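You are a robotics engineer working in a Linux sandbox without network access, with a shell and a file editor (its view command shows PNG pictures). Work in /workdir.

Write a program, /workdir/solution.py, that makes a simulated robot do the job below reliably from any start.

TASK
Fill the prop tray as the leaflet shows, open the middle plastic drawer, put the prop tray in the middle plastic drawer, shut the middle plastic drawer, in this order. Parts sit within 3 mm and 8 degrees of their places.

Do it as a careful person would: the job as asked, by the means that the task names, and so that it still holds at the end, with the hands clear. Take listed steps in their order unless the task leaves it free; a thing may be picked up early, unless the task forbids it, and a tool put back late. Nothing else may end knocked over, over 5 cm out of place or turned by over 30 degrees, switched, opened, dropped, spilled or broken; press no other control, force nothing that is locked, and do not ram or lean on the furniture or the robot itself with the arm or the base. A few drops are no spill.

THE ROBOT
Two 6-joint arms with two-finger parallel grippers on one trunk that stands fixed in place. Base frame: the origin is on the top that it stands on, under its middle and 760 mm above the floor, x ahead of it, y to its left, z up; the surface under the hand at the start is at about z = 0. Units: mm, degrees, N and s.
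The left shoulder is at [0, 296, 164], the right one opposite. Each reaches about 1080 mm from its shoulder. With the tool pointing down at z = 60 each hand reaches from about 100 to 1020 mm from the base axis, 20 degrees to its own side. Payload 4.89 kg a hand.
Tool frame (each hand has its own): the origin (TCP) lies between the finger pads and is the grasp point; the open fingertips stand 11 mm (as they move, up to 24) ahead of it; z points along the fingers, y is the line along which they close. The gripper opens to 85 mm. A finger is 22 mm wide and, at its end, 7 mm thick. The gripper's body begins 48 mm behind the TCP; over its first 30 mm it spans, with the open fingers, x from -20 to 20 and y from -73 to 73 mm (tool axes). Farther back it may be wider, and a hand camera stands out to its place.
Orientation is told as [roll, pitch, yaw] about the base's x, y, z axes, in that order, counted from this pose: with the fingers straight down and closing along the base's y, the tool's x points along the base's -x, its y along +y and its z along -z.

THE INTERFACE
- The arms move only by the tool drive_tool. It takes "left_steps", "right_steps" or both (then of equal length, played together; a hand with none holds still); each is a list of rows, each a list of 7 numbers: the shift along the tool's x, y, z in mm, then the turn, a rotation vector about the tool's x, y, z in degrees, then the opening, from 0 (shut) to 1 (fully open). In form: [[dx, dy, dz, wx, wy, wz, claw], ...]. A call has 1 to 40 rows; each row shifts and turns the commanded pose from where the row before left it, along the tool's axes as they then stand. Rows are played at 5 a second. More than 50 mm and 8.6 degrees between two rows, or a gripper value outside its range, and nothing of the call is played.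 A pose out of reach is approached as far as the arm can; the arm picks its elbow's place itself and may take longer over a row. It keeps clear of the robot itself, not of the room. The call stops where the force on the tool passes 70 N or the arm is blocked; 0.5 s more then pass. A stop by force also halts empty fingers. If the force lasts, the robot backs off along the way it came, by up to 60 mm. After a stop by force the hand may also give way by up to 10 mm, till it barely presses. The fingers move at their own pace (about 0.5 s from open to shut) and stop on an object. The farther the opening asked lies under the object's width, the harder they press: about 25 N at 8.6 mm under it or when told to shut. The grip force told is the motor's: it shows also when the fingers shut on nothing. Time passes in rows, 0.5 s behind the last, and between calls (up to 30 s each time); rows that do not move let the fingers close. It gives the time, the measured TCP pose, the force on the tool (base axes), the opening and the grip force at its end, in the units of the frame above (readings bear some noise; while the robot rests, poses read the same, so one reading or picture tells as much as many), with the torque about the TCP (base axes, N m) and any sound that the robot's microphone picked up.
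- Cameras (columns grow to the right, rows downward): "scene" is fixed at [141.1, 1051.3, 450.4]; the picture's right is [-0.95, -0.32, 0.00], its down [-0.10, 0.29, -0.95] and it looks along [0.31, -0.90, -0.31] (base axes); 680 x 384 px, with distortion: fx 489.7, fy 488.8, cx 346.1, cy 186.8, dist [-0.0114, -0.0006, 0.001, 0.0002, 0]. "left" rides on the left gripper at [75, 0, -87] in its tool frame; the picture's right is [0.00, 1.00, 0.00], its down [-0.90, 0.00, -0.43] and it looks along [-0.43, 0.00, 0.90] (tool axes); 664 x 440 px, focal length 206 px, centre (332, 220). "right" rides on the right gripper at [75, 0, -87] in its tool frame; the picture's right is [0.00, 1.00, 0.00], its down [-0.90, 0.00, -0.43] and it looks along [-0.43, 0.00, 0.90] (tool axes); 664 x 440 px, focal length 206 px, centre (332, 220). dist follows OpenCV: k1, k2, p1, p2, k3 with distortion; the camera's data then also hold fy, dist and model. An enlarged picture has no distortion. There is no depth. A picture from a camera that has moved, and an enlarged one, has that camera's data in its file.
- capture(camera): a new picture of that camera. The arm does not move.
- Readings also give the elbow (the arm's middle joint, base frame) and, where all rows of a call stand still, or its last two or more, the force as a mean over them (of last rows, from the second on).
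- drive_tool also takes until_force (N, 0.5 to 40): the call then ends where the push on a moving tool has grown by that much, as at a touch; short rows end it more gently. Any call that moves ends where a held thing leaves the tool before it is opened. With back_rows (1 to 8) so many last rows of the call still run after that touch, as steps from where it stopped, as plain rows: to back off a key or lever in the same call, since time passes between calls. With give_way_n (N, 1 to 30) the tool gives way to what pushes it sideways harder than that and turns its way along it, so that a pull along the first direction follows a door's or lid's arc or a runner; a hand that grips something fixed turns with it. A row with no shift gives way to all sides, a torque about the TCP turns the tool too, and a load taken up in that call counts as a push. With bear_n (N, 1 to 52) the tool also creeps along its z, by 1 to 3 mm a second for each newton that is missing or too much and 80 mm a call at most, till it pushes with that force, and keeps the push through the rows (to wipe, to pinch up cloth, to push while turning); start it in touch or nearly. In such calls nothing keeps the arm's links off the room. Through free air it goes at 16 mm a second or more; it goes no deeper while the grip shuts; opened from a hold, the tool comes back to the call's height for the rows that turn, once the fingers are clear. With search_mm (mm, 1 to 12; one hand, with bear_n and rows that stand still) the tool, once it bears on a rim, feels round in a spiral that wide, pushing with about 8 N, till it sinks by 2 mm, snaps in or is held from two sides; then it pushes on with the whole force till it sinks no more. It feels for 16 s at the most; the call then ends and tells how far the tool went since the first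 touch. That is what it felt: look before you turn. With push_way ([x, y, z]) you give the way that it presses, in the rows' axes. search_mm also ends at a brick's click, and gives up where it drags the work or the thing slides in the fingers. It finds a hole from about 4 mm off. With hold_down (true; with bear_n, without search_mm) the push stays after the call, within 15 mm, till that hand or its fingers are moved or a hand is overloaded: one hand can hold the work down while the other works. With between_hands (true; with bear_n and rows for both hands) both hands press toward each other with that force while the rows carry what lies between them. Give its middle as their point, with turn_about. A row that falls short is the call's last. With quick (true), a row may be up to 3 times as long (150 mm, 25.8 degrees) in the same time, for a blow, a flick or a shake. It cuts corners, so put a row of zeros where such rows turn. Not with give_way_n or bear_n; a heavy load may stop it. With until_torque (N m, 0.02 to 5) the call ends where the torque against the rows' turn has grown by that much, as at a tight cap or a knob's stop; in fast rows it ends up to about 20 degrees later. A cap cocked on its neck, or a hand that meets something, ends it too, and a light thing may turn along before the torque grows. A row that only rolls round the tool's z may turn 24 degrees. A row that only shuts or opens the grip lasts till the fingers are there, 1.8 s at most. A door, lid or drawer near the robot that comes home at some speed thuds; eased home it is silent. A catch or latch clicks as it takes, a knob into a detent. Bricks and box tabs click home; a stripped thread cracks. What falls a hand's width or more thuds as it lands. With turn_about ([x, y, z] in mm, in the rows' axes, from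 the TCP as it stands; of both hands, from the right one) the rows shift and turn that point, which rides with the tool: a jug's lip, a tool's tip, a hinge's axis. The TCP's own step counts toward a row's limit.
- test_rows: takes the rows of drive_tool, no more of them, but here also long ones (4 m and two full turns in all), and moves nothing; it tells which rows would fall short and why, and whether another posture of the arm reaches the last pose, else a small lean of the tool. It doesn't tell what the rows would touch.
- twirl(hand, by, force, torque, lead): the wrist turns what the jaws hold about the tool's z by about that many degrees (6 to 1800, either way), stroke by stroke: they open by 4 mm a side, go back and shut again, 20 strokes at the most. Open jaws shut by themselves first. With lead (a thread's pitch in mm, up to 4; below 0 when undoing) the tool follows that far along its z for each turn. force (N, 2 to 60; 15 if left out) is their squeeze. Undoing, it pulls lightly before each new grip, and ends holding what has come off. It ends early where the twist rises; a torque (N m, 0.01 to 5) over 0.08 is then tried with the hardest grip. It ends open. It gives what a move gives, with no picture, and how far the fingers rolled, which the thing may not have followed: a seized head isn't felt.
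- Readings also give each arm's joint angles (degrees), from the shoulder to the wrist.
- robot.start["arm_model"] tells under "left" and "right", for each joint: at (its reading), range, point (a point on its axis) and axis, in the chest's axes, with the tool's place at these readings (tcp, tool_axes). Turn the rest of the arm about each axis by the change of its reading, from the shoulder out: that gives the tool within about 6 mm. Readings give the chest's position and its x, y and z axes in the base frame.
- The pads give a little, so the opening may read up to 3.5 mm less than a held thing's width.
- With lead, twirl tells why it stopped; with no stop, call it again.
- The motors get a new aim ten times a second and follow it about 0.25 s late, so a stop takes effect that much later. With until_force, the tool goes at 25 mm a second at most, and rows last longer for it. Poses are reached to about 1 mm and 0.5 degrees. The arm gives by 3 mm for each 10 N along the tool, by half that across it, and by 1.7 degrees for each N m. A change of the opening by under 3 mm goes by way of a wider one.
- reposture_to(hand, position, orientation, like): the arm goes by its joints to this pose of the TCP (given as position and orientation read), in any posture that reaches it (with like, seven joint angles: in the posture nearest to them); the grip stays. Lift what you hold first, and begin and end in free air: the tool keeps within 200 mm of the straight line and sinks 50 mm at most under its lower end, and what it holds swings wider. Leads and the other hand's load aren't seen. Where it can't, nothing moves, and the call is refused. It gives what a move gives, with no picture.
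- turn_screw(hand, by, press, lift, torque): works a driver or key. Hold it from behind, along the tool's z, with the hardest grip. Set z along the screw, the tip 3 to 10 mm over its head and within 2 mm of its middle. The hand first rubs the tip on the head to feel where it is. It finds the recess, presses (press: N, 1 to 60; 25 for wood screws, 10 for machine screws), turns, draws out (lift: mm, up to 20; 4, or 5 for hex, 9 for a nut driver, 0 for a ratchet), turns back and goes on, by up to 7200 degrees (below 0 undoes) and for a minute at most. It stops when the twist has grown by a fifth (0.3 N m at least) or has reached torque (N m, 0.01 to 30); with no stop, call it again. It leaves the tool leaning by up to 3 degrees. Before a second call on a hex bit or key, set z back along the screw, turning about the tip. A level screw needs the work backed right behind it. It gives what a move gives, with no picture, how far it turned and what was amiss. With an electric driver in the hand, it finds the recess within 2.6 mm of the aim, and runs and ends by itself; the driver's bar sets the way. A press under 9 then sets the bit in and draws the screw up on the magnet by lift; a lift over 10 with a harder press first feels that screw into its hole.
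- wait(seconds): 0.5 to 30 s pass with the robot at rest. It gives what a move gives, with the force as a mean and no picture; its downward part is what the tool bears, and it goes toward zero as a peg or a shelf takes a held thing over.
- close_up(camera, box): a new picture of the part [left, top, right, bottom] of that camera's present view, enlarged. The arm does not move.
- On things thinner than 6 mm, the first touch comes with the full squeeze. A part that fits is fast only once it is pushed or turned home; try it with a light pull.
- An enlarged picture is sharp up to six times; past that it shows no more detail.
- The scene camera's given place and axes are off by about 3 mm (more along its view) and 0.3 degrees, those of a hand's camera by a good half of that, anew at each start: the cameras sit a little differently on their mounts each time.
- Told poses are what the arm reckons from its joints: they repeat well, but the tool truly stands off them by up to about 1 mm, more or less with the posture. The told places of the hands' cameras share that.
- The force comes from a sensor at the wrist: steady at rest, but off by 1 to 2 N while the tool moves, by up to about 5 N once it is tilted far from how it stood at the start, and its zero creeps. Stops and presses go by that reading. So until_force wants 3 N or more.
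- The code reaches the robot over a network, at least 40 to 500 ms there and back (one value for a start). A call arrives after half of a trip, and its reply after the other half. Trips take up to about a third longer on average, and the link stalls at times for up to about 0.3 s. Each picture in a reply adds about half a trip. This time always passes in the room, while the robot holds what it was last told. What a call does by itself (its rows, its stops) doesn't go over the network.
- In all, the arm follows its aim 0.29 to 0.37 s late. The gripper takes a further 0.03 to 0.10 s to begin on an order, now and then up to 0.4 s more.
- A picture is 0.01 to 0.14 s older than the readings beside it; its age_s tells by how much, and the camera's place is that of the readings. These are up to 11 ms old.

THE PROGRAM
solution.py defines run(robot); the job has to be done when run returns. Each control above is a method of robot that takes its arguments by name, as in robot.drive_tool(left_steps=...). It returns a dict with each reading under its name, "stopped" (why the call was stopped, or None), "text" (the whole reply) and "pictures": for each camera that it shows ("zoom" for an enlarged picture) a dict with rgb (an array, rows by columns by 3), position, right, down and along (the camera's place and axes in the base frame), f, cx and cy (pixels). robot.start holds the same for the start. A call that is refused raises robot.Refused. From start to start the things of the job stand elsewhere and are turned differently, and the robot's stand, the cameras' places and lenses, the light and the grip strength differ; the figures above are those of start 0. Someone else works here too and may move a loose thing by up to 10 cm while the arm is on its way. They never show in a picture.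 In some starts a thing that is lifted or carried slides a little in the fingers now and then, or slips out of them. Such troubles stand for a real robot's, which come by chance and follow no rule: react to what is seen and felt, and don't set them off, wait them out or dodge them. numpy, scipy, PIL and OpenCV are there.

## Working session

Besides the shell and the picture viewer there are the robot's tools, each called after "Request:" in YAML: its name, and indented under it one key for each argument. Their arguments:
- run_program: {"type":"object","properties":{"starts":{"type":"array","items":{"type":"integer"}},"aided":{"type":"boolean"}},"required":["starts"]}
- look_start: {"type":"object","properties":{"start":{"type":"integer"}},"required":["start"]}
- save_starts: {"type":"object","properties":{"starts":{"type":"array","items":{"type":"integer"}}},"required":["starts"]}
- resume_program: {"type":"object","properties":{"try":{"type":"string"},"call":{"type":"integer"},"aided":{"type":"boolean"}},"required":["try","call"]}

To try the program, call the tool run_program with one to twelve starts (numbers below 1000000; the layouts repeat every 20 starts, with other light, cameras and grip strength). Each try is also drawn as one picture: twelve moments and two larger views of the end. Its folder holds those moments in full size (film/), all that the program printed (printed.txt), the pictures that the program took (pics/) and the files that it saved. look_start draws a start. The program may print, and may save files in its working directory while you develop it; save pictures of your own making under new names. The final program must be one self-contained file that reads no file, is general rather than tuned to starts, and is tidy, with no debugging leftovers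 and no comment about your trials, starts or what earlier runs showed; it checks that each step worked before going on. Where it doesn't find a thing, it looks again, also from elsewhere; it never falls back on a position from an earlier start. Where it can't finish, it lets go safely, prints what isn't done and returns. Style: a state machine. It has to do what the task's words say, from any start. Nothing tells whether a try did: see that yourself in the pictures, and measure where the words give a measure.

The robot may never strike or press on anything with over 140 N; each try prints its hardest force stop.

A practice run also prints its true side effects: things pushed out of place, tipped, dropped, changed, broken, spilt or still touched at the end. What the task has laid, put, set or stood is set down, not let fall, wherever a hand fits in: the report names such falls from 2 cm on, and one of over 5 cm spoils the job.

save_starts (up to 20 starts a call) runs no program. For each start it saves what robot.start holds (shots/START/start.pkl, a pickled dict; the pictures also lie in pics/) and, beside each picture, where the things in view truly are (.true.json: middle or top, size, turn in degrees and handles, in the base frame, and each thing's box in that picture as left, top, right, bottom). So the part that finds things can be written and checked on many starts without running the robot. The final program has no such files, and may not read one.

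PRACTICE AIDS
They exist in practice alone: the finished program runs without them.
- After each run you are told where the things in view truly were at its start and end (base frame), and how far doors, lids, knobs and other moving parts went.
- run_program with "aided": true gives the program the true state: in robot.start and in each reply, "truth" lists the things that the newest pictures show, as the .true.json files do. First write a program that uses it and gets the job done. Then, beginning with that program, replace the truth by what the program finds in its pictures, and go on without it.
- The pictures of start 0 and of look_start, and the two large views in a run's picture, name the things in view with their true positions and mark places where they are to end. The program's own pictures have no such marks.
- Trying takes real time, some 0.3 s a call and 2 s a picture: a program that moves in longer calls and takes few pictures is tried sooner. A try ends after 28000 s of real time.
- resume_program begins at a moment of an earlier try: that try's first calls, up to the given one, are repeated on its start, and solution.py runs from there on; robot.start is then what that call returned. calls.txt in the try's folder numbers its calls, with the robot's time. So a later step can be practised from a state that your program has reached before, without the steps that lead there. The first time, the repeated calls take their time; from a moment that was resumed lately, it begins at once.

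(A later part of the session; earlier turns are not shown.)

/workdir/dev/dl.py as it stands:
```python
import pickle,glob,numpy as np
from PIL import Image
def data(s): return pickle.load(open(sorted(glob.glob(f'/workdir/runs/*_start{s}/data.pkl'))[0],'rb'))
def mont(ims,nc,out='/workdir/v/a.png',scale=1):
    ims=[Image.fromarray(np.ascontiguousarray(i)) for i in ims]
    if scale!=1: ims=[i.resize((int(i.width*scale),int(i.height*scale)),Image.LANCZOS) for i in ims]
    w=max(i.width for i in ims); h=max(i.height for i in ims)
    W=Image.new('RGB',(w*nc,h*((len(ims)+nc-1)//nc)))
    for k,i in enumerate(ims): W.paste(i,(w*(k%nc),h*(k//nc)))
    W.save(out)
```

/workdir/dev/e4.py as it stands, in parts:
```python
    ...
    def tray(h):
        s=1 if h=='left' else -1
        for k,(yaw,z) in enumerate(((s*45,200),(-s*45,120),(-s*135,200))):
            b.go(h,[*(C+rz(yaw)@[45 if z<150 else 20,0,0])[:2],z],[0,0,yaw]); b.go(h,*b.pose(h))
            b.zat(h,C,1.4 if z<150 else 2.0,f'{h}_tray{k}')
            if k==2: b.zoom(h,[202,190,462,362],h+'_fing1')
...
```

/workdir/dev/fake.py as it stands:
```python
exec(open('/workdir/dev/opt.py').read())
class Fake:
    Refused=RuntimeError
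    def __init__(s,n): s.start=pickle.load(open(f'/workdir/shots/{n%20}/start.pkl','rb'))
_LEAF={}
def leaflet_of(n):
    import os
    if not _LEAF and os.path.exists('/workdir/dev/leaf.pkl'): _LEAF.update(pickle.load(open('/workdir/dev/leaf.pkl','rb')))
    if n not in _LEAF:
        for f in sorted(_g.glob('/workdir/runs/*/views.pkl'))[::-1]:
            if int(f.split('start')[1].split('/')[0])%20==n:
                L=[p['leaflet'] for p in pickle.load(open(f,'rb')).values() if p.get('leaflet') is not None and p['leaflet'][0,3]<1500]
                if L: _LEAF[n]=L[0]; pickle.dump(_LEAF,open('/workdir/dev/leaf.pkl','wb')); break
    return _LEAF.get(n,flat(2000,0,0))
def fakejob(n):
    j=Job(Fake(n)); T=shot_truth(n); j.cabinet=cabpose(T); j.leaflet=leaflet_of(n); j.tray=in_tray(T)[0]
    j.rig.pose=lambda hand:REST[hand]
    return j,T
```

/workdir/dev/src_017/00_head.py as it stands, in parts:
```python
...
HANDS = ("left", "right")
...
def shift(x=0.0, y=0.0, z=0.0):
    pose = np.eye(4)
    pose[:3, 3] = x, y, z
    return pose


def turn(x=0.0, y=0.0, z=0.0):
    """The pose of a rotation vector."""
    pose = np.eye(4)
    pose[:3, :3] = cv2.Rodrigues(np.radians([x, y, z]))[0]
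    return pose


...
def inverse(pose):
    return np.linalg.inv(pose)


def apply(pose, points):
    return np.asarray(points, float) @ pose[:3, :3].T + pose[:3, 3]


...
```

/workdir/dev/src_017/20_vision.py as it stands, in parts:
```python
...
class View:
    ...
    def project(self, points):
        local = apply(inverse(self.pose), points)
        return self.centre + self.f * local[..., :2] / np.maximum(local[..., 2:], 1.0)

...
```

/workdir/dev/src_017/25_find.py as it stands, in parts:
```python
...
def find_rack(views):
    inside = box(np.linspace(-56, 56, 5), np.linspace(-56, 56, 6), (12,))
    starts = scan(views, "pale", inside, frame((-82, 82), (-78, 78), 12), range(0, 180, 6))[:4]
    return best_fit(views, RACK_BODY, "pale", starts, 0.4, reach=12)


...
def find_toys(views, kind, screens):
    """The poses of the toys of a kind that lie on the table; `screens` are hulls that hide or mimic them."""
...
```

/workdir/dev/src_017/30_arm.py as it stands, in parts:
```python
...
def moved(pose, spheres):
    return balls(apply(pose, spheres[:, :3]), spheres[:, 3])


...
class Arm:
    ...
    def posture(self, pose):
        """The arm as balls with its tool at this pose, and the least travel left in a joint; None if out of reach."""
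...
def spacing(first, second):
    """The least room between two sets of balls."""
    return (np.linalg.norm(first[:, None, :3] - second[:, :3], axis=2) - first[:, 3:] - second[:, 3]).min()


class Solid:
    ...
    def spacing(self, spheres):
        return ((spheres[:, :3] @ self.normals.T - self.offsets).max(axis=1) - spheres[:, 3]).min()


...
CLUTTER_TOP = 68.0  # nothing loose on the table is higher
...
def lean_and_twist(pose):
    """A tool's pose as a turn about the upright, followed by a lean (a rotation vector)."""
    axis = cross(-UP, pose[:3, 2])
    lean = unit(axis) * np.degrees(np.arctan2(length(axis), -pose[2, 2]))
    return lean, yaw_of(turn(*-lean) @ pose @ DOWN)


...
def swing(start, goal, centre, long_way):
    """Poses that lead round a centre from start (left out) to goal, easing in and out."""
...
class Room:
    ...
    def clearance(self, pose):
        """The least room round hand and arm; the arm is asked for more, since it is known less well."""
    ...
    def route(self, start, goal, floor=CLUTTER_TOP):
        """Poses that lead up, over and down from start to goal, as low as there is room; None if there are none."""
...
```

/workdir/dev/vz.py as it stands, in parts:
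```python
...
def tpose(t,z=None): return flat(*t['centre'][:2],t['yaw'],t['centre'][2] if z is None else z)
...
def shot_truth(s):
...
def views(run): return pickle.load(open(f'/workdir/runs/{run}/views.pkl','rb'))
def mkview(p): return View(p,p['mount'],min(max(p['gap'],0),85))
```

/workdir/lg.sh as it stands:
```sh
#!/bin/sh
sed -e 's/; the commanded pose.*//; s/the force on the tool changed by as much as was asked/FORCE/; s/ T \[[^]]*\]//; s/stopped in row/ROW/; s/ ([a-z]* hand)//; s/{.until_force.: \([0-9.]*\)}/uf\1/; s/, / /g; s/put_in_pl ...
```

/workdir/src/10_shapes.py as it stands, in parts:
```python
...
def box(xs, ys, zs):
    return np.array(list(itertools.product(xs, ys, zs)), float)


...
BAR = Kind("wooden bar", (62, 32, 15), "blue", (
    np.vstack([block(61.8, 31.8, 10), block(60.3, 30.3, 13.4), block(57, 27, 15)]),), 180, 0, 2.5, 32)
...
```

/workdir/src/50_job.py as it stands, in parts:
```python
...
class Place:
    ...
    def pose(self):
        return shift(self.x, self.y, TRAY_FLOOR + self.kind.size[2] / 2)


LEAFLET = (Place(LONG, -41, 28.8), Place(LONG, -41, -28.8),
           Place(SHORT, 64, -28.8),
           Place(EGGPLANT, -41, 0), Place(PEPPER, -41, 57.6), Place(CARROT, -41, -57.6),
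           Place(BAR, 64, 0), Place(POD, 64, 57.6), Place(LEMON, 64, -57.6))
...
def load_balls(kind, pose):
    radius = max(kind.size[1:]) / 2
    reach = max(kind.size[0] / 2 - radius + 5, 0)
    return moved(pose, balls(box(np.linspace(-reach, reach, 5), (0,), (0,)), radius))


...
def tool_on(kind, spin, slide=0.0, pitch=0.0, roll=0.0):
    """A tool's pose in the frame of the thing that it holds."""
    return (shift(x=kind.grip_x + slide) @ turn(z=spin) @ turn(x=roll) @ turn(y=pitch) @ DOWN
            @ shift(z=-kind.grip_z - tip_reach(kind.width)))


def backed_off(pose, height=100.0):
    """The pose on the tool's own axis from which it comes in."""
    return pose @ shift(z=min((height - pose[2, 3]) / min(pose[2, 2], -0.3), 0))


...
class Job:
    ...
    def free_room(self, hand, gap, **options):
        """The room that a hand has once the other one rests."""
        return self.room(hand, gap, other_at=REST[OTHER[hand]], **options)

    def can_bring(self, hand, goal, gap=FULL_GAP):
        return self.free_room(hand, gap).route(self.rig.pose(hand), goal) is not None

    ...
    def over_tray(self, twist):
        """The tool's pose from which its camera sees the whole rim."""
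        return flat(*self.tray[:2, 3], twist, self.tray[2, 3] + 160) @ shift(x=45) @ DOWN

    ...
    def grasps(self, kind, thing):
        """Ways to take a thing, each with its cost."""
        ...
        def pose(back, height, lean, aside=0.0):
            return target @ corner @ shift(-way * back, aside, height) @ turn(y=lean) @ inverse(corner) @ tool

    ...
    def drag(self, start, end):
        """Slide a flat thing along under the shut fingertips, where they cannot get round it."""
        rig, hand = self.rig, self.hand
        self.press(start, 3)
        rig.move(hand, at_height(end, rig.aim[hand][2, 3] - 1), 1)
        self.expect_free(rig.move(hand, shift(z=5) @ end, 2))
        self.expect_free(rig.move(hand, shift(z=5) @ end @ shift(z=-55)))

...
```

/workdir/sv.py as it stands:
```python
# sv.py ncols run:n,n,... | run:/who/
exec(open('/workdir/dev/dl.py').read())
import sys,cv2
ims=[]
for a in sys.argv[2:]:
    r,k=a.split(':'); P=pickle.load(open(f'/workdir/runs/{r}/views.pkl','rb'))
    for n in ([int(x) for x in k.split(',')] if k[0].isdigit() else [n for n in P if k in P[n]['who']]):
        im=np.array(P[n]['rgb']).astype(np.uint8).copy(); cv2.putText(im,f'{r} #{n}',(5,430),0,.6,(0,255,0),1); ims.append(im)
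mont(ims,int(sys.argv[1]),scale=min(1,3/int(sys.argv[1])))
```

Request:
run_program:
  starts: [23,25,26,27,30,31,32,33]
  aided: true

```text
start 23: the program ran to its end; ended at 268 s after 147 calls; force stops 0; side effects: none; picture: runs/018_start23/film.png
truly, at the start (base frame, mm): prop tray middle [290.0, -40.0, 28.0], turned -172.0 degrees; long divider middle [476.0, 4.0, 22.0], turned -92.0 degrees; long divider middle [521.0, 3.0, 22.0], turned -92.0 degrees; short divider middle [566.0, 1.0, 22.0], turned -92.0 degrees; toy carrot middle [287.0, -344.0, 20.0], turned -53.0 degrees; toy eggplant middle [254.0, -237.0, 16.0], turned -161.0 degrees; toy pepper middle [346.0, -478.0, 22.0], turned 112.0 degrees; toy lemon middle [485.0, -510.0, 25.0], turned 107.0 degrees; flat wooden bar middle [390.0, -192.0, 8.0], turned 115.0 degrees; coffee pod middle [609.0, -222.0, 22.0], turned 42.0 degrees; toy carrot middle [443.0, 194.0, 20.0], turned 25.0 degrees; toy eggplant middle [312.0, 186.0, 16.0], turned -134.0 degrees; toy lemon middle [385.0, 394.0, 25.0], turned -149.0 degrees; coffee pod middle [436.0, 283.0, 22.0], turned 87.0 degrees; middle plastic drawer middle [765.0, -529.0, 136.0], slid to 0.0 (shut 0.0, open 210.0); middle plastic drawer inside top [725.0, -503.0, 122.0], turned -123.0 degrees
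truly, at the end (base frame, mm): prop tray middle [289.0, -41.0, 28.0], turned -173.0 degrees; long divider middle [408.0, 7.0, 2.0], turned -90.0 degrees; long divider middle [334.0, -64.0, 14.0], turned -173.0 degrees; short divider middle [567.0, 1.0, 22.0], turned -92.0 degrees; toy carrot middle [287.0, -344.0, 20.0], turned -53.0 degrees; toy eggplant middle [254.0, -237.0, 16.0], turned -161.0 degrees; toy pepper middle [346.0, -478.0, 22.0], turned 112.0 degrees; toy lemon middle [485.0, -510.0, 25.0], turned 107.0 degrees; flat wooden bar middle [390.0, -192.0, 8.0], turned 115.0 degrees; coffee pod middle [609.0, -222.0, 22.0], turned 42.0 degrees; toy carrot middle [443.0, 194.0, 20.0], turned 25.0 degrees; toy eggplant middle [312.0, 186.0, 16.0], turned -134.0 degrees; toy lemon middle [385.0, 394.0, 25.0], turned -149.0 degrees; coffee pod middle [436.0, 283.0, 22.0], turned 87.0 degrees; middle plastic drawer middle [765.0, -529.0, 136.0], slid to 0.0 (shut 0.0, open 210.0); middle plastic drawer inside top [725.0, -503.0, 122.0], turned -123.0 degrees
truly, parts that move: middle plastic drawer slides from 0 (shut) to 210 (open) mm: 0 at the start, 0 to 0 on the way, 0 at the end
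PICK: stopped in row 3 (right hand): the held thing left the tool; the commanded pose is now the measured one
PLACE: stopped in row 10 (right hand): the held thing left the tool; the commanded pose is now the measured one
PICK: no long divider is in sight and in reach
PICK: no long divider is in sight and in reach
PICK: no long divider is in sight and in reach

start 25: the program ran to its end; ended at 243 s after 121 calls; force stops 0; side effects: none; picture: runs/018_start25/film.png
truly, at the start (base frame, mm): prop tray middle [277.0, -7.0, 28.0], turned -132.0 degrees; long divider middle [458.0, 51.0, 22.0], turned -86.0 degrees; long divider middle [503.0, 54.0, 22.0], turned -86.0 degrees; short divider middle [548.0, 57.0, 22.0], turned -86.0 degrees; toy carrot middle [319.0, -376.0, 20.0], turned -4.0 degrees; toy eggplant middle [253.0, -190.0, 16.0], turned -16.0 degrees; toy pepper middle [584.0, -317.0, 22.0], turned -93.0 degrees; toy lemon middle [444.0, -429.0, 25.0], turned -179.0 degrees; flat wooden bar middle [581.0, -182.0, 8.0], turned -86.0 degrees; coffee pod middle [372.0, -261.0, 22.0], turned 126.0 degrees; toy carrot middle [361.0, 299.0, 20.0], turned 104.0 degrees; toy eggplant middle [468.0, 225.0, 16.0], turned 57.0 degrees; toy lemon middle [400.0, 493.0, 25.0], turned -75.0 degrees; coffee pod middle [248.0, 382.0, 22.0], turned -36.0 degrees; middle plastic drawer middle [748.0, -438.0, 136.0], slid to 0.0 (shut 0.0, open 210.0); middle plastic drawer inside top [711.0, -408.0, 122.0], turned -129.0 degrees
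truly, at the end (base frame, mm): prop tray middle [277.0, -7.0, 28.0], turned -132.0 degrees; long divider middle [428.0, 48.0, 2.0], turned -86.0 degrees; long divider middle [325.0, 4.0, 14.0], turned -132.0 degrees; short divider middle [548.0, 57.0, 22.0], turned -86.0 degrees; toy carrot middle [319.0, -376.0, 20.0], turned -4.0 degrees; toy eggplant middle [253.0, -190.0, 16.0], turned -16.0 degrees; toy pepper middle [584.0, -317.0, 22.0], turned -93.0 degrees; toy lemon middle [444.0, -429.0, 25.0], turned -179.0 degrees; flat wooden bar middle [581.0, -182.0, 8.0], turned -86.0 degrees; coffee pod middle [372.0, -261.0, 22.0], turned 126.0 degrees; toy carrot middle [361.0, 299.0, 20.0], turned 104.0 degrees; toy eggplant middle [468.0, 225.0, 16.0], turned 57.0 degrees; toy lemon middle [400.0, 493.0, 25.0], turned -75.0 degrees; coffee pod middle [248.0, 382.0, 22.0], turned -36.0 degrees; middle plastic drawer middle [748.0, -438.0, 136.0], slid to 0.0 (shut 0.0, open 210.0); middle plastic drawer inside top [711.0, -408.0, 122.0], turned -129.0 degrees
truly, parts that move: middle plastic drawer slides from 0 (shut) to 210 (open) mm: 0 at the start, 0 to 0 on the way, 0 at the end
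PLACE: stopped in row 8 (right hand): the held thing left the tool; the commanded pose is now the measured one
PICK: no long divider is in sight and in reach
PICK: no long divider is in sight and in reach
PICK: no long divider is in sight and in reach

start 26: the program ran to its end; ended at 580 s after 272 calls; force stops 0; side effects: none; picture: runs/018_start26/film.png
truly, at the start (base frame, mm): prop tray middle [251.0, 74.0, 28.0], turned -57.0 degrees; long divider middle [454.0, 66.0, 22.0], turned -75.0 degrees; long divider middle [498.0, 77.0, 22.0], turned -75.0 degrees; short divider middle [541.0, 89.0, 22.0], turned -75.0 degrees; toy carrot middle [248.0, -282.0, 20.0], turned 98.0 degrees; toy eggplant middle [353.0, -167.0, 16.0], turned -57.0 degrees; toy pepper middle [579.0, -305.0, 22.0], turned -106.0 degrees; toy lemon middle [375.0, -400.0, 25.0], turned 46.0 degrees; flat wooden bar middle [643.0, -147.0, 8.0], turned -76.0 degrees; coffee pod middle [575.0, -134.0, 22.0], turned -2.0 degrees; toy carrot middle [241.0, 316.0, 20.0], turned -75.0 degrees; toy eggplant middle [448.0, 324.0, 16.0], turned -94.0 degrees; toy lemon middle [329.0, 294.0, 25.0], turned -102.0 degrees; coffee pod middle [303.0, 447.0, 22.0], turned 101.0 degrees; middle plastic drawer middle [807.0, -458.0, 136.0], slid to 0.0 (shut 0.0, open 210.0); middle plastic drawer inside top [788.0, -414.0, 122.0], turned -157.0 degrees
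truly, at the end (base frame, mm): prop tray middle [787.0, -411.0, 150.0], turned -157.0 degrees; long divider middle [814.0, -369.0, 136.0], turned -157.0 degrees; long divider middle [836.0, -422.0, 136.0], turned -157.0 degrees; short divider middle [717.0, -411.0, 136.0], turned -157.0 degrees; toy carrot middle [802.0, -343.0, 146.0], turned -157.0 degrees; toy eggplant middle [353.0, -167.0, 16.0], turned -57.0 degrees; toy pepper middle [848.0, -449.0, 149.0], turned -156.0 degrees; toy lemon middle [707.0, -384.0, 152.0], turned -157.0 degrees; flat wooden bar middle [728.0, -437.0, 134.0], turned -157.0 degrees; coffee pod middle [753.0, -489.0, 149.0], turned -11.0 degrees; toy carrot middle [241.0, 316.0, 20.0], turned -75.0 degrees; toy eggplant middle [824.0, -395.0, 142.0], turned -157.0 degrees; toy lemon middle [329.0, 294.0, 25.0], turned -102.0 degrees; coffee pod middle [303.0, 447.0, 22.0], turned 101.0 degrees; middle plastic drawer middle [807.0, -457.0, 136.0], slid to -0.0 (shut 0.0, open 210.0); middle plastic drawer inside top [787.0, -413.0, 122.0], turned -157.0 degrees
truly, parts that move: middle plastic drawer slides from 0 (shut) to 210 (open) mm: 0 at the start, 0 to 202.8 on the way, -0 at the end
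ADJUST: carrot [-2.1  0.5 -0.1]

start 27: the program ran to its end; ended at 597 s after 286 calls; force stops 0; side effects: none; picture: runs/018_start27/film.png
truly, at the start (base frame, mm): prop tray middle [313.0, 56.0, 28.0], turned 16.0 degrees; long divider middle [480.0, 65.0, 22.0], turned -90.0 degrees; long divider middle [525.0, 65.0, 22.0], turned -90.0 degrees; short divider middle [570.0, 65.0, 22.0], turned -90.0 degrees; toy carrot middle [330.0, -389.0, 20.0], turned -48.0 degrees; toy eggplant middle [249.0, -205.0, 16.0], turned 171.0 degrees; toy pepper middle [603.0, -158.0, 22.0], turned 144.0 degrees; toy lemon middle [321.0, -528.0, 25.0], turned 107.0 degrees; flat wooden bar middle [658.0, 125.0, 8.0], turned 45.0 degrees; coffee pod middle [497.0, -487.0, 22.0], turned 30.0 degrees; toy carrot middle [413.0, 462.0, 20.0], turned -176.0 degrees; toy eggplant middle [305.0, 203.0, 16.0], turned 1.0 degrees; toy lemon middle [297.0, 401.0, 25.0], turned -75.0 degrees; coffee pod middle [483.0, 391.0, 22.0], turned -164.0 degrees; middle plastic drawer middle [811.0, -465.0, 136.0], slid to 0.0 (shut 0.0, open 210.0); middle plastic drawer inside top [792.0, -421.0, 122.0], turned -157.0 degrees
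truly, at the end (base frame, mm): prop tray middle [792.0, -421.0, 150.0], turned -157.0 degrees; long divider middle [819.0, -379.0, 136.0], turned 23.0 degrees; long divider middle [841.0, -432.0, 136.0], turned 23.0 degrees; short divider middle [721.0, -420.0, 136.0], turned 23.0 degrees; toy carrot middle [807.0, -353.0, 146.0], turned -157.0 degrees; toy pepper middle [851.0, -460.0, 149.0], turned -157.0 degrees; toy lemon middle [321.0, -528.0, 25.0], turned 107.0 degrees; flat wooden bar middle [734.0, -446.0, 134.0], turned -157.0 degrees; coffee pod middle [497.0, -487.0, 22.0], turned 30.0 degrees; toy carrot middle [413.0, 462.0, 20.0], turned -176.0 degrees; toy eggplant middle [305.0, 203.0, 16.0], turned 1.0 degrees; toy lemon middle [712.0, -394.0, 152.0], turned 23.0 degrees; coffee pod middle [756.0, -500.0, 149.0], turned -105.0 degrees; middle plastic drawer middle [811.0, -466.0, 136.0], slid to -0.0 (shut 0.0, open 210.0); marker cap middle [454.0, -313.0, 10.0], turned -124.0 degrees; prop leaflet middle [648.0, 420.0, 133.0], turned -86.0 degrees
truly, parts that move: middle plastic drawer slides from 0 (shut) to 210 (open) mm: 0 at the start, 0 to 203.8 on the way, -0 at the end
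ADJUST: carrot [ 3.4 -0.4 -0.1]
ADJUST: lemon [-2.2  0.7 -8. ]

start 30: the program ran to its end; ended at 550 s after 274 calls; force stops 0; side effects: none; picture: runs/018_start30/film.png
truly, at the start (base frame, mm): prop tray middle [302.0, -11.0, 28.0], turned 80.0 degrees; long divider middle [450.0, 13.0, 22.0], turned -88.0 degrees; long divider middle [495.0, 15.0, 22.0], turned -88.0 degrees; short divider middle [540.0, 16.0, 22.0], turned -88.0 degrees; toy carrot middle [378.0, -548.0, 20.0], turned 7.0 degrees; toy eggplant middle [377.0, -227.0, 16.0], turned 148.0 degrees; toy pepper middle [606.0, -292.0, 22.0], turned -115.0 degrees; toy lemon middle [510.0, -558.0, 25.0], turned -157.0 degrees; flat wooden bar middle [704.0, -5.0, 8.0], turned -13.0 degrees; coffee pod middle [468.0, -428.0, 22.0], turned 100.0 degrees; toy carrot middle [388.0, 189.0, 20.0], turned 101.0 degrees; toy eggplant middle [489.0, 183.0, 16.0], turned 18.0 degrees; toy lemon middle [278.0, 196.0, 25.0], turned 99.0 degrees; coffee pod middle [300.0, 378.0, 22.0], turned -159.0 degrees; middle plastic drawer middle [795.0, -481.0, 136.0], slid to 0.0 (shut 0.0, open 210.0); middle plastic drawer inside top [767.0, -442.0, 122.0], turned -144.0 degrees
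truly, at the end (base frame, mm): prop tray middle [766.0, -442.0, 150.0], turned -143.0 degrees; long divider middle [781.0, -394.0, 136.0], turned 37.0 degrees; long divider middle [815.0, -440.0, 136.0], turned 37.0 degrees; short divider middle [697.0, -457.0, 136.0], turned 37.0 degrees; toy carrot middle [378.0, -548.0, 20.0], turned 7.0 degrees; toy eggplant middle [377.0, -227.0, 16.0], turned 148.0 degrees; toy pepper middle [834.0, -463.0, 149.0], turned -143.0 degrees; toy lemon middle [510.0, -558.0, 25.0], turned -157.0 degrees; flat wooden bar middle [714.0, -479.0, 134.0], turned 36.0 degrees; coffee pod middle [750.0, -526.0, 149.0], turned -57.0 degrees; toy carrot middle [763.0, -370.0, 146.0], turned -143.0 degrees; toy eggplant middle [798.0, -418.0, 142.0], turned -143.0 degrees; toy lemon middle [681.0, -433.0, 152.0], turned -142.0 degrees; coffee pod middle [300.0, 378.0, 22.0], turned -159.0 degrees; middle plastic drawer middle [795.0, -482.0, 136.0], slid to -0.0 (shut 0.0, open 210.0); middle plastic drawer inside top [767.0, -443.0, 122.0], turned -143.0 degrees
truly, parts that move: middle plastic drawer slides from 0 (shut) to 210 (open) mm: 0 at the start, 0 to 204.4 on the way, -0 at the end
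ADJUST: pepper [ 1.6 -1.  -1. ]

start 31: the program ran to its end; ended at 414 s after 228 calls; force stops 0; side effects: none; picture: runs/018_start31/film.png
truly, at the start (base frame, mm): prop tray middle [279.0, -20.0, 28.0], turned -92.0 degrees; long divider middle [478.0, 64.0, 22.0], turned -96.0 degrees; long divider middle [523.0, 60.0, 22.0], turned -96.0 degrees; short divider middle [568.0, 55.0, 22.0], turned -96.0 degrees; toy carrot middle [254.0, -210.0, 20.0], turned -7.0 degrees; toy eggplant middle [246.0, -356.0, 16.0], turned 76.0 degrees; toy pepper middle [601.0, -340.0, 22.0], turned -109.0 degrees; toy lemon middle [335.0, -407.0, 25.0], turned 142.0 degrees; flat wooden bar middle [691.0, -332.0, 8.0], turned 40.0 degrees; coffee pod middle [528.0, -510.0, 22.0], turned -25.0 degrees; toy carrot middle [457.0, 193.0, 20.0], turned 168.0 degrees; toy eggplant middle [310.0, 168.0, 16.0], turned 111.0 degrees; toy lemon middle [471.0, 348.0, 25.0], turned -174.0 degrees; coffee pod middle [247.0, 280.0, 22.0], turned 103.0 degrees; middle plastic drawer middle [787.0, -511.0, 136.0], slid to 0.0 (shut 0.0, open 210.0); middle plastic drawer inside top [762.0, -470.0, 122.0], turned -148.0 degrees
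truly, at the end (base frame, mm): prop tray middle [280.0, -22.0, 28.0], turned -92.0 degrees; long divider middle [253.0, 21.0, 14.0], turned -92.0 degrees; long divider middle [309.0, 19.0, 14.0], turned -92.0 degrees; short divider middle [249.0, -84.0, 14.0], turned -92.0 degrees; toy carrot middle [254.0, -210.0, 20.0], turned -7.0 degrees; toy eggplant middle [246.0, -356.0, 16.0], turned 76.0 degrees; toy pepper middle [340.0, 18.0, 26.0], turned -91.0 degrees; toy lemon middle [335.0, -407.0, 25.0], turned 142.0 degrees; flat wooden bar middle [691.0, -332.0, 8.0], turned 40.0 degrees; coffee pod middle [528.0, -510.0, 22.0], turned -25.0 degrees; toy carrot middle [223.0, 21.0, 24.0], turned -92.0 degrees; toy eggplant middle [282.0, 19.0, 20.0], turned -91.0 degrees; toy lemon middle [471.0, 348.0, 25.0], turned -174.0 degrees; coffee pod middle [247.0, 280.0, 22.0], turned 103.0 degrees; middle plastic drawer middle [787.0, -511.0, 136.0], slid to 0.0 (shut 0.0, open 210.0); middle plastic drawer inside top [762.0, -470.0, 122.0], turned -148.0 degrees
truly, parts that move: middle plastic drawer slides from 0 (shut) to 210 (open) mm: 0 at the start, 0 to 0 on the way, 0 at the end
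PICK: no wooden bar is in sight and in reach
PICK: no wooden bar is in sight and in reach
PICK: no wooden bar is in sight and in reach
ADJUST: pepper [ 1.8  0.2 -0.3]
PICK: no wooden bar is in sight and in reach

start 32: the program ran to its end; ended at 359 s after 186 calls; force stops 0; side effects: toy pepper is still touched; picture: runs/018_start32/film.png
truly, at the start (base frame, mm): prop tray middle [203.0, -91.0, 28.0], turned -132.0 degrees; long divider middle [435.0, -10.0, 22.0], turned -91.0 degrees; long divider middle [480.0, -11.0, 22.0], turned -91.0 degrees; short divider middle [525.0, -11.0, 22.0], turned -91.0 degrees; toy carrot middle [296.0, -373.0, 20.0], turned -12.0 degrees; toy eggplant middle [214.0, -474.0, 16.0], turned 57.0 degrees; toy pepper middle [537.0, -382.0, 22.0], turned -110.0 degrees; toy lemon middle [472.0, -570.0, 25.0], turned 34.0 degrees; flat wooden bar middle [649.0, -392.0, 8.0], turned 5.0 degrees; coffee pod middle [342.0, -480.0, 22.0], turned -53.0 degrees; toy carrot middle [217.0, 200.0, 20.0], turned -159.0 degrees; toy eggplant middle [425.0, 295.0, 16.0], turned -176.0 degrees; toy lemon middle [295.0, 299.0, 25.0], turned 64.0 degrees; coffee pod middle [418.0, 129.0, 22.0], turned 89.0 degrees; middle plastic drawer middle [741.0, -487.0, 136.0], slid to 0.0 (shut 0.0, open 210.0); middle plastic drawer inside top [704.0, -457.0, 122.0], turned -128.0 degrees
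truly, at the end (base frame, mm): prop tray middle [201.0, -97.0, 28.0], turned -132.0 degrees; long divider middle [208.0, -47.0, 14.0], turned -133.0 degrees; long divider middle [250.0, -85.0, 14.0], turned -132.0 degrees; short divider middle [137.0, -125.0, 14.0], turned -133.0 degrees; toy carrot middle [296.0, -373.0, 20.0], turned -12.0 degrees; toy eggplant middle [214.0, -474.0, 16.0], turned 57.0 degrees; toy pepper middle [393.0, -381.0, 381.0], turned 0.0 degrees; toy lemon middle [472.0, -570.0, 25.0], turned 34.0 degrees; flat wooden bar middle [649.0, -392.0, 8.0], turned 5.0 degrees; coffee pod middle [342.0, -480.0, 22.0], turned -53.0 degrees; toy carrot middle [217.0, 200.0, 20.0], turned -159.0 degrees; toy eggplant middle [229.0, -67.0, 20.0], turned -133.0 degrees; toy lemon middle [295.0, 299.0, 25.0], turned 64.0 degrees; coffee pod middle [418.0, 129.0, 22.0], turned 89.0 degrees; middle plastic drawer middle [741.0, -487.0, 136.0], slid to 0.0 (shut 0.0, open 210.0); middle plastic drawer inside top [704.0, -457.0, 122.0], turned -128.0 degrees
truly, parts that move: middle plastic drawer slides from 0 (shut) to 210 (open) mm: 0 at the start, 0 to 0 on the way, 0 at the end
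PLACE: no way to the tray with the pepper
PLACE: no way to the tray with the pepper
PLACE: no way to the tray with the pepper
PLACE: no way to the tray with the pepper

start 33: the program ran to its end; ended at 306 s after 177 calls; force stops 0; side effects: none; picture: runs/018_start33/film.png
truly, at the start (base frame, mm): prop tray middle [292.0, 12.0, 28.0], turned -77.0 degrees; long divider middle [457.0, 72.0, 22.0], turned -88.0 degrees; long divider middle [502.0, 73.0, 22.0], turned -88.0 degrees; short divider middle [547.0, 75.0, 22.0], turned -88.0 degrees; toy carrot middle [251.0, -402.0, 20.0], turned -12.0 degrees; toy eggplant middle [269.0, -196.0, 16.0], turned -11.0 degrees; toy pepper middle [584.0, -300.0, 22.0], turned -95.0 degrees; toy lemon middle [355.0, -452.0, 25.0], turned 92.0 degrees; flat wooden bar middle [677.0, -235.0, 8.0], turned -135.0 degrees; coffee pod middle [476.0, -521.0, 22.0], turned 102.0 degrees; toy carrot middle [469.0, 357.0, 20.0], turned -172.0 degrees; toy eggplant middle [272.0, 220.0, 16.0], turned 24.0 degrees; toy lemon middle [375.0, 500.0, 25.0], turned -32.0 degrees; coffee pod middle [353.0, 318.0, 22.0], turned 66.0 degrees; middle plastic drawer middle [721.0, -554.0, 136.0], slid to 0.0 (shut 0.0, open 210.0); middle plastic drawer inside top [703.0, -509.0, 122.0], turned -158.0 degrees
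truly, at the end (base frame, mm): prop tray middle [294.0, 5.0, 28.0], turned -77.0 degrees; long divider middle [257.0, 39.0, 14.0], turned -77.0 degrees; long divider middle [312.0, 52.0, 14.0], turned -77.0 degrees; short divider middle [281.0, -63.0, 14.0], turned -77.0 degrees; toy carrot middle [251.0, -402.0, 20.0], turned -12.0 degrees; toy eggplant middle [269.0, -196.0, 16.0], turned -11.0 degrees; toy pepper middle [341.0, 59.0, 26.0], turned -77.0 degrees; toy lemon middle [355.0, -452.0, 25.0], turned 92.0 degrees; flat wooden bar middle [379.0, 436.0, 8.0], turned 163.0 degrees; coffee pod middle [476.0, -521.0, 22.0], turned 102.0 degrees; toy carrot middle [229.0, 33.0, 24.0], turned -77.0 degrees; toy eggplant middle [286.0, 45.0, 20.0], turned -77.0 degrees; toy lemon middle [375.0, 500.0, 25.0], turned -32.0 degrees; coffee pod middle [353.0, 318.0, 22.0], turned 66.0 degrees; middle plastic drawer middle [721.0, -554.0, 136.0], slid to 0.0 (shut 0.0, open 210.0); middle plastic drawer inside top [703.0, -509.0, 122.0], turned -158.0 degrees
truly, parts that move: middle plastic drawer slides from 0 (shut) to 210 (open) mm: 0 at the start, 0 to 0 on the way, 0 at the end
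ADJUST: eggplant [ 1.5  1.  -0.6]
PLACE: no way to the tray with the wooden bar
SET_ASIDE: no way for the left hand
SET_ASIDE: no way for the left hand
SET_ASIDE: no way for the left hand
WITHDRAW: stopped in row 29 (left hand): the held thing left the tool; the commanded pose is now the measured one
```

```bash
cd /workdir && for r in 018_start23 018_start25; do echo == $r; ./lg.sh $r 230 | grep -v "^     off" | grep -B3 -A6 "ROW.*left the tool" ; done; echo; ./lg.sh 018_start32 200 | grep -v -E "^     off|sits" | sed -n '/grasp pepper/,$p' | grep -E "grasp|^[A-Z]|travel|pick [lr]" | head -24; echo;  ./lg.sh 018_start33 200 | grep -v -E "^     off|sits" | sed -n '/grasp wooden/,$p'
```

```text
== 018_start23
#21 43.6 pick/feel_to r n10 uf5.0 [521.6 1.3 42.0] [-0.1 0.2 88.2] F [-0.4 0.2 0.5] gap 22.9 0.2 
#22 45.0 pick/grip r n2  [521.6 1.3 41.9] [-0.1 0.2 88.2] F [0.1 0.4 0.3] gap 2.9 38.8 
#23 46.4 pick r n3  [521.8 1.3 54.7] [-0.1 0.2 88.2] F [-0.1 0.3 -0.1] gap 3.9 0.1 
#24 47.5 pick r n4  [521.6 1.0 70.5] [0.0 0.2 88.2] F [-0.1 0.1 0.4] gap 0.0 35.4 ROW 3: the held thing left the tool
PICK: ROW 3: the held thing left the tool
#25 pic recover ('long divider' [477.0 4.0 22.0] -92.0 0) ('long divider' [522.0 3.0 22.0] -92.0 0) ('short divider' [567.0 1.0 22.0] -92.0 0)
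#26 49.1 recover/grip r n2  [521.5 1.0 70.2] [-0.1 0.2 88.2] F [0.1 -0.4 0.5] gap 3.9 0.0 
#27 50.5 recover r n3  [521.5 0.9 110.1] [-0.1 0.2 88.2] F [-0.2 0.2 -0.2] gap 3.9 0.0 
#28 pic recover
#29 55.1 survey/park/travel r n18  [399.6 -380.1 399.8] [0.2 0.0 0.2] F [0.3 0.2 -0.2] gap 3.9 0.0 
#30 57.6 survey/bring/travel l n9  [339.3 239.8 400.4] [0.1 0.0 -0.1] F [0.1 0.2 0.0] gap 85.3 0.1 
--
#72 129.5 pick/grip r n2  [477.6 2.0 42.7] [0.0 -0.3 88.2] F [-0.6 -0.2 1.2] gap 2.9 38.3 
#73 130.7 pick r n2  [476.7 3.0 54.4] [-0.2 0.1 88.2] F [-0.2 -0.2 0.3] gap 2.9 38.5 
#74 132.2 pick r n4  [476.6 2.9 109.4] [-0.2 0.1 88.2] F [-0.1 -0.1 -0.8] gap 2.9 38.1 
#75 134.8 put r n14  [394.4 -13.8 138.4] [-0.1 -0.4 42.5] F [-0.6 0.0 0.2] gap 0.0 32.5 ROW 10: the held thing left the tool
PLACE: ROW 10: the held thing left the tool
#76 pic recover ('long divider' [408.0 7.0 2.0] -90.0 90)
#77 136.6 recover/grip r n2  [394.7 -13.7 138.1] [-0.1 -0.4 42.7] F [-0.6 -0.3 0.4] gap 3.9 0.1 
#78 137.9 recover r n3  [394.5 -14.1 177.3] [-0.1 -0.4 42.7] F [-0.2 0.0 -0.7] gap 3.9 0.1 
#79 pic recover
#80 142.1 survey/park/travel r n16  [400.4 -379.9 399.1] [0.0 0.1 0.0] F [0.1 -0.2 -0.2] gap 3.9 0.0 
#81 144.7 survey/bring/travel l n9  [339.5 240.0 399.8] [0.1 0.0 -0.1] F [0.3 0.4 0.3] gap 85.3 0.0 
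== 018_start25
#46 89.7 pick/grip r n2  [457.7 52.0 42.8] [-0.2 -0.3 94.2] F [0.5 0.3 0.4] gap 2.9 22.0 
#47 91.1 pick r n2  [458.0 51.3 54.5] [-0.2 -0.3 94.1] F [0.9 0.2 -0.5] gap 2.9 21.7 
#48 92.8 pick r n4  [457.7 51.5 109.8] [0.1 0.3 94.2] F [0.3 0.3 -0.6] gap 2.9 21.6 
#49 95.1 put r n9  [344.4 38.0 147.4] [-0.2 0.0 60.1] F [0.6 0.1 0.3] gap 0.0 20.9 ROW 8: the held thing left the tool
PLACE: ROW 8: the held thing left the tool
#50 pic recover ('long divider' [428.0 48.0 2.0] -86.0 90)
#51 97.3 recover/grip r n2  [347.0 38.8 146.8] [-0.3 -0.1 61.0] F [0.7 -0.2 0.2] gap 4.0 0.0 
#52 98.8 recover r n3  [348.0 39.1 186.5] [-0.6 -0.5 61.5] F [0.6 0.2 -0.1] gap 4.0 0.1 
#53 pic recover
#54 103.8 survey/park/travel r n18  [405.1 -379.0 399.7] [-0.1 -0.2 0.8] F [0.3 -0.4 -0.2] gap 4.0 0.1 
#55 106.6 survey/bring/travel l n9  [339.8 240.1 400.2] [0.0 0.0 -0.1] F [1.0 0.0 -0.1] gap 85.1 0.0 

   grasp pepper right 168 False 52.6 [ 536. -382.   22.]
#116 221.9 pick/bring/park/travel l n21  [380.7 428.9 400.9] [0.0 0.1 0.1] F [0.7 0.1 0.2] gap 85.0 0.1 
#117 225.6 pick/bring/travel r n14  [513.6 -381.1 99.3] [-15.0 0.1 70.8] F [0.0 0.1 -1.2] gap 85.0 0.0 
#119 227.9 pick r n4  [518.5 -382.8 90.4] [-15.0 0.1 70.8] F [-0.3 -0.3 -0.4] gap 52.3 0.0 
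#122 233.9 pick r n3  [531.1 -387.8 52.7] [-15.0 0.1 70.7] F [-1.3 0.1 -0.9] gap 45.2 26.0 
#123 235.5 pick r n4  [516.9 -382.2 109.5] [-15.0 0.1 70.8] F [-0.7 0.6 -1.7] gap 45.2 25.4 
#124 238.7 set_aside/travel r n11  [452.6 -464.1 115.0] [-15.1 0.2 26.0] F [-0.4 -0.3 -1.6] gap 45.2 25.8 
   grasp pepper right 39 True 52.6 [ 460. -465.   22.]
#131 258.9 pick/bring/travel r n28  [454.4 -467.6 99.7] [-0.1 -0.3 -154.2] F [-0.2 0.2 0.4] gap 85.0 0.0 
#133 261.1 pick r n4  [457.1 -468.1 90.2] [-0.1 -0.3 -155.1] F [-0.7 0.0 0.3] gap 52.6 0.1 
#136 266.8 pick r n2  [456.7 -468.0 52.5] [-0.2 0.1 -155.2] F [-0.2 -0.3 -0.8] gap 42.5 25.9 
#137 268.4 pick r n4  [456.9 -468.3 109.7] [-0.1 0.1 -155.2] F [-0.3 -0.1 -1.1] gap 42.5 25.7 
PLACE: no way to the tray with the pepper
#140 273.8 set_aside/travel r n15  [462.9 -470.0 116.8] [0.1 -0.1 -65.1] F [-0.8 -0.7 -0.1] gap 42.5 25.7 
   grasp pepper right 4 True 62.6 [ 460. -465.   22.]
#147 289.0 pick/bring/travel r n4  [462.8 -470.7 99.9] [0.1 -0.1 -65.1] F [-0.1 0.5 -0.8] gap 85.0 0.0 
#149 291.2 pick r n4  [462.8 -471.4 90.2] [0.0 0.0 -63.7] F [-0.3 0.0 -0.6] gap 62.4 0.1 
#152 297.6 pick r n3  [463.6 -471.8 52.6] [0.0 0.0 -63.7] F [-0.5 0.2 -0.7] gap 42.9 25.2 
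#153 299.3 pick r n4  [463.3 -471.6 110.3] [0.0 0.0 -63.7] F [-0.3 0.5 -0.7] gap 42.9 25.3 
PLACE: no way to the tray with the pepper
#156 302.5 set_aside/travel r n4  [462.7 -470.6 116.1] [0.0 0.0 -63.7] F [-0.1 0.1 -0.3] gap 42.9 26.1 
   grasp pepper right 4 True 62.6 [ 460. -465.   22.]
#163 317.3 pick/bring/travel r n4  [462.9 -470.4 100.3] [0.0 -0.1 -63.7] F [-0.6 -0.3 -0.6] gap 84.6 0.0 
#165 319.7 pick r n4  [463.6 -469.9 90.0] [0.0 0.0 -63.2] F [-0.1 -0.5 -0.1] gap 62.8 0.0 

   grasp wooden bar left 21 True 52 [ 677. -235.    8.]
#164 285.1 pick/bring/travel l n16  [677.7 -234.2 100.2] [0.2 0.0 45.1] F [-0.8 0.1 -0.2] gap 84.7 0.0 
#165 pic pick/sight
#166 287.1 pick l n4  [676.5 -235.0 89.9] [0.2 0.0 44.7] F [-0.5 -0.3 -0.2] gap 52.2 0.0 
#167 290.3 pick/feel_to l n12 uf5.0 [676.3 -235.2 33.8] [0.2 0.0 44.7] F [-0.5 0.3 0.3] gap 52.2 0.0 
#168 292.3 pick/grip l n2  [676.3 -235.3 34.3] [0.2 0.0 44.7] F [-0.3 -0.1 0.3] gap 31.8 25.3 
#169 293.4 pick l n2  [676.4 -235.1 45.6] [0.2 0.0 44.7] F [-0.2 -0.2 -0.7] gap 31.8 25.6 
#170 295.2 pick l n5  [676.6 -235.3 110.0] [0.0 -0.1 44.7] F [-0.5 0.1 -0.5] gap 31.8 26.3 
PLACE: no way to the tray with the wooden bar
#171 pic recover ('flat wooden bar' [677.0 -236.0 83.0] -135.0 0)
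#172 296.5 recover l n1  [676.5 -235.4 110.1] [0.0 -0.1 44.7] F [-0.5 0.0 -0.5] gap 31.8 26.2 
SET_ASIDE: no way for the left hand
#173 pic recover
#174 297.7 recover l n1  [676.5 -235.4 110.1] [0.0 -0.1 44.7] F [-0.6 0.2 -0.5] gap 31.8 25.5 
SET_ASIDE: no way for the left hand
#175 pic recover
#176 299.0 recover l n1  [676.5 -235.4 110.1] [0.0 -0.1 44.7] F [-0.6 0.2 -0.4] gap 31.8 25.5 
SET_ASIDE: no way for the left hand
#177 306.0 withdraw/park/travel l n29  [378.6 430.7 397.1] [-0.2 -0.1 -0.2] F [-0.2 0.0 -0.1] gap 0.0 20.8 ROW 29: the held thing left the tool
WITHDRAW: ROW 29: the held thing left the tool
  cpu 11.858941135
```

```bash
cd /workdir && python3 sv.py 2 018_start23:recover 018_start25:recover
```

```text
(no output)
```

View /workdir/v/a.png

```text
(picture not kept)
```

```bash
cd /workdir
cat > dev/replay.py <<'E'
exec(open('/workdir/dev/fake.py').read())
import re
def job_at(run,n):
    """an offline Job as it stood at call n of a run"""
    s=int(run.split('start')[1]); j=Job(Fake(s)); V=views(run)
    ks=[k for k in V if k<=n]; p=V[ks[-1]]
    j.cabinet,j.leaflet,j.tray=p['cabinet'],p['leaflet'],p['tray']; j.place=LEAFLET[p['place'] or 0]
    j.views=[mkview(V[k]) for k in ks if V[k]['who']=='survey'][-4:]; j.rack=find_rack(j.views)
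    R=dict(j.rig.reading)
    for l in open(f'/workdir/runs/{run}/log.txt'):
        m=re.match(r'#(\d+) \S+ \S+ ([lr]) n\d+ (\{.*?\})? *(\[.*?\]) (\[.*?\]).*gap (\S+)',l)
        if m and int(m[1])<=n:
            h={'l':'left','r':'right'}[m[2]]; R[h+'_position']=eval(m[4]); R[h+'_orientation']=eval(m[5]); R[h+'_finger_gap']=float(m[6]); j.hand=h
    j.rig.reading=R; j.rig.aim={h:j.rig.pose(h) for h in HANDS}
    return j,V
def why(room,pose):
    po=room.arm.posture(pose)
    if po is None: return 'out of reach'
    (arm,travel),hand=po,moved(pose,room.hand); body=np.vstack([hand,arm+(0,0,0,5)])
    return dict(travel=round(travel),other=round(spacing(body,room.other_arm)-20),self=round(min(spacing(hand,arm[6:]),spacing(arm[:6],arm[14:]))),low=round((arm[:6,2]-arm[:6,3]).min()-CLUTTER_TOP),solids=[round(s.spacing(body)) for s in room.solids])
E
cat > dev/t41.py <<'E'
exec(open('/workdir/dev/replay.py').read())
for run,n,k in (('018_start32',138,138),('018_start33',171,171)):
    j,V=job_at(run,n); tool=V[k]['tool']; kind=j.place.kind
    for hand in HANDS:
      room=j.free_room(hand,kind.width,load=load_balls(kind,inverse(tool)))
      if hand==j.hand: print(run,hand,'start',why(room,j.rig.aim[hand]),[round(room.clearance(shift(z=z)@j.rig.aim[hand])) for z in (20,60,140,240)])
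      for extra in (0,180):
        end=j.tray@j.place.pose@turn(z=extra)@tool
        print(' ',hand,extra,why(room,end),why(room,j.over_tray(lean_and_twist(end)[1])))
    room=j.free_room(j.hand,kind.width,load=load_balls(kind,inverse(tool)))
    for extra in (0,180):
        end=j.tray@j.place.pose@turn(z=extra)@tool
        for lw in (0,1): print('   ',[int(max(room.clearance(p),-99)) for p in swing(j.rig.aim[j.hand],j.over_tray(lean_and_twist(end)[1]),room.arm.base,lw)])
for run in ('018_start31','018_start32'):
    j,V=job_at(run,30); j.place=LEAFLET[6]
    screens=[*j.screens(), apply(j.tray, box((-106, 106), (-88, 88), (0, 45)))]
    B=find_toys(j.views,BAR,screens); print(run,[six(inverse(j.cabinet)@b) for b in B])
    t=tpose([t for t in shot_truth(int(run[-2:])) if 'bar' in t['name']][0],7.5); print(six(inverse(j.cabinet)@t))
    G=sorted(j.grasps(BAR,t),key=lambda o:o[0]); print(len(G),[(round(c),g.hand,j.can_bring(g.hand,backed_off(t@g.tool))) for c,g in G[:8]])
E
python3 dev/t41.py
```

```text
  left 0 {'travel': 52, 'other': 86, 'self': 76, 'low': 170, 'solids': [436, 97, 148, 248, 380, 360, 360, 375]} {'travel': 55, 'other': 28, 'self': 76, 'low': 284, 'solids': [415, 50, 126, 364, 446, 428, 451, 424]}
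  left 180 {'travel': 51, 'other': 53, 'self': 76, 'low': 170, 'solids': [414, 99, 150, 244, 380, 359, 359, 375]} {'travel': 51, 'other': 83, 'self': 76, 'low': 284, 'solids': [452, 93, 138, 330, 438, 417, 440, 417]}
018_start32 right start {'travel': 30, 'other': 332, 'self': 76, 'low': 234, 'solids': [33, 178, 190, 504, 23, 39, 73, 48]} [23, 23, 33, 52]
  right 0 {'travel': 5, 'other': 271, 'self': 76, 'low': 170, 'solids': [97, 163, 148, 273, 290, 302, 327, 280]} {'travel': -3, 'other': 271, 'self': 76, 'low': 284, 'solids': [66, 117, 126, 400, 346, 402, 439, 371]}
  right 180 {'travel': 23, 'other': 266, 'self': 76, 'low': 169, 'solids': [97, 163, 150, 289, 288, 298, 322, 276]} {'travel': 34, 'other': 224, 'self': 76, 'low': 284, 'solids': [74, 124, 138, 330, 335, 361, 408, 337]}
    [35, 56, 76, 76, 76, 76, 66, 56, 45, 35, 25, 16, 6, -3, -8]
    [21, 21, 21, 23, 4, -18, 10, 38, 56, 68, 76, 76, 76, 76, 76, 76, 76, 76, 76, 76, 76, 76, 76, 76, 76, 76, 76, 76, 76, 76, 76, 76, 76, 76, 75, 75, 75, 74, 74, 74, 62, 33, 5, -8]
    [24, 28, 35, 13, -20, 13, 47, 76, 76, 76, 76, 76, 76, 76, 76, 76, 76, 76, 76, 76, 73]
    [32, 40, 43, 54, 66, 73, 76, 76, 76, 76, 76, 76, 76, 76, 76, 76, 76, 76, 76, 76, 76, 76, 76, 76, 76, 75, 73]Traceback (most recent call last):
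  File "/workdir/dev/t41.py", line 6, in <module>
    if hand==j.hand: print(run,hand,'start',why(room,j.rig.aim[hand]),[round(room.clearance(shift(z=z)@j.rig.aim[hand])) for z in (20,60,140,240)])
                                                                       ~~~~~^^^^^^^^^^^^^^^^^^^^^^^^^^^^^^^^^^^^^^^^^^^^
OverflowError: cannot convert float infinity to integer
```

```bash
cd /workdir && python3 - <<'E'
s=open('dev/t41.py').read()
s=s.replace("(('018_start32',138,138),('018_start33',171,171))","()")
s+='''
j,V=job_at('018_start33',171); print(why(j.room('left'),j.rig.aim['left']))
t=tpose([t for t in shot_truth(13) if 'bar' in t['name']][0],7.5); print(six(inverse(j.cabinet)@t))
for spin in (0,180): print(why(j.free_room('right',52),t@tool_on(BAR,spin)),why(j.free_room('right',85),backed_off(t@tool_on(BAR,spin))))
ims=[]
for run in ('018_start31','018_start32'):
    V=views(run); k=[k for k in V if V[k]['who']=='survey']
    for kk in k[1:3]:
        v=mkview(V[kk]); t=tpose([t for t in shot_truth(int(run[-2:])) if 'bar' in t['name']][0],7.5); u,w=v.project(t[:3,3]).astype(int)
        im=cv2.getRectSubPix(np.asarray(V[kk]['rgb']),(150,100),(float(u),float(w))); ims.append(cv2.resize(im,None,fx=3.5,fy=3.5,interpolation=cv2.INTER_CUBIC))
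cv2.imwrite('v/a.png',np.vstack([np.hstack(ims[:2]),np.hstack(ims[2:])])[...,::-1])
'''
exec(s)
E
```

```text
018_start31 [array([-32.92,  14.36,   7.5 ,   0.  ,   0.  , -82.67])]
[-33.42  13.1    7.5    0.     0.    97.82]
0 []
018_start32 []
[38.62 16.64  7.5   0.    0.   43.09]
0 []
{'travel': 3, 'other': 164, 'self': 76, 'low': 234, 'solids': [471, 140, 164, 170, 94, 87, 115, 91]}
[-141.83   79.57    7.5     0.      0.    -67.4 ]
{'travel': 33, 'other': 394, 'self': 76, 'low': 158, 'solids': [97, 175, 177, 316, -5, 42, 96, -10]} {'travel': 33, 'other': 378, 'self': 76, 'low': 224, 'solids': [97, 175, 177, 316, 20, 92, 100, 30]}
{'travel': 55, 'other': 394, 'self': 76, 'low': 158, 'solids': [97, 175, 177, 351, -5, 42, 88, -10]} {'travel': 55, 'other': 378, 'self': 76, 'low': 224, 'solids': [97, 175, 177, 351, 20, 84, 100, 30]}
```

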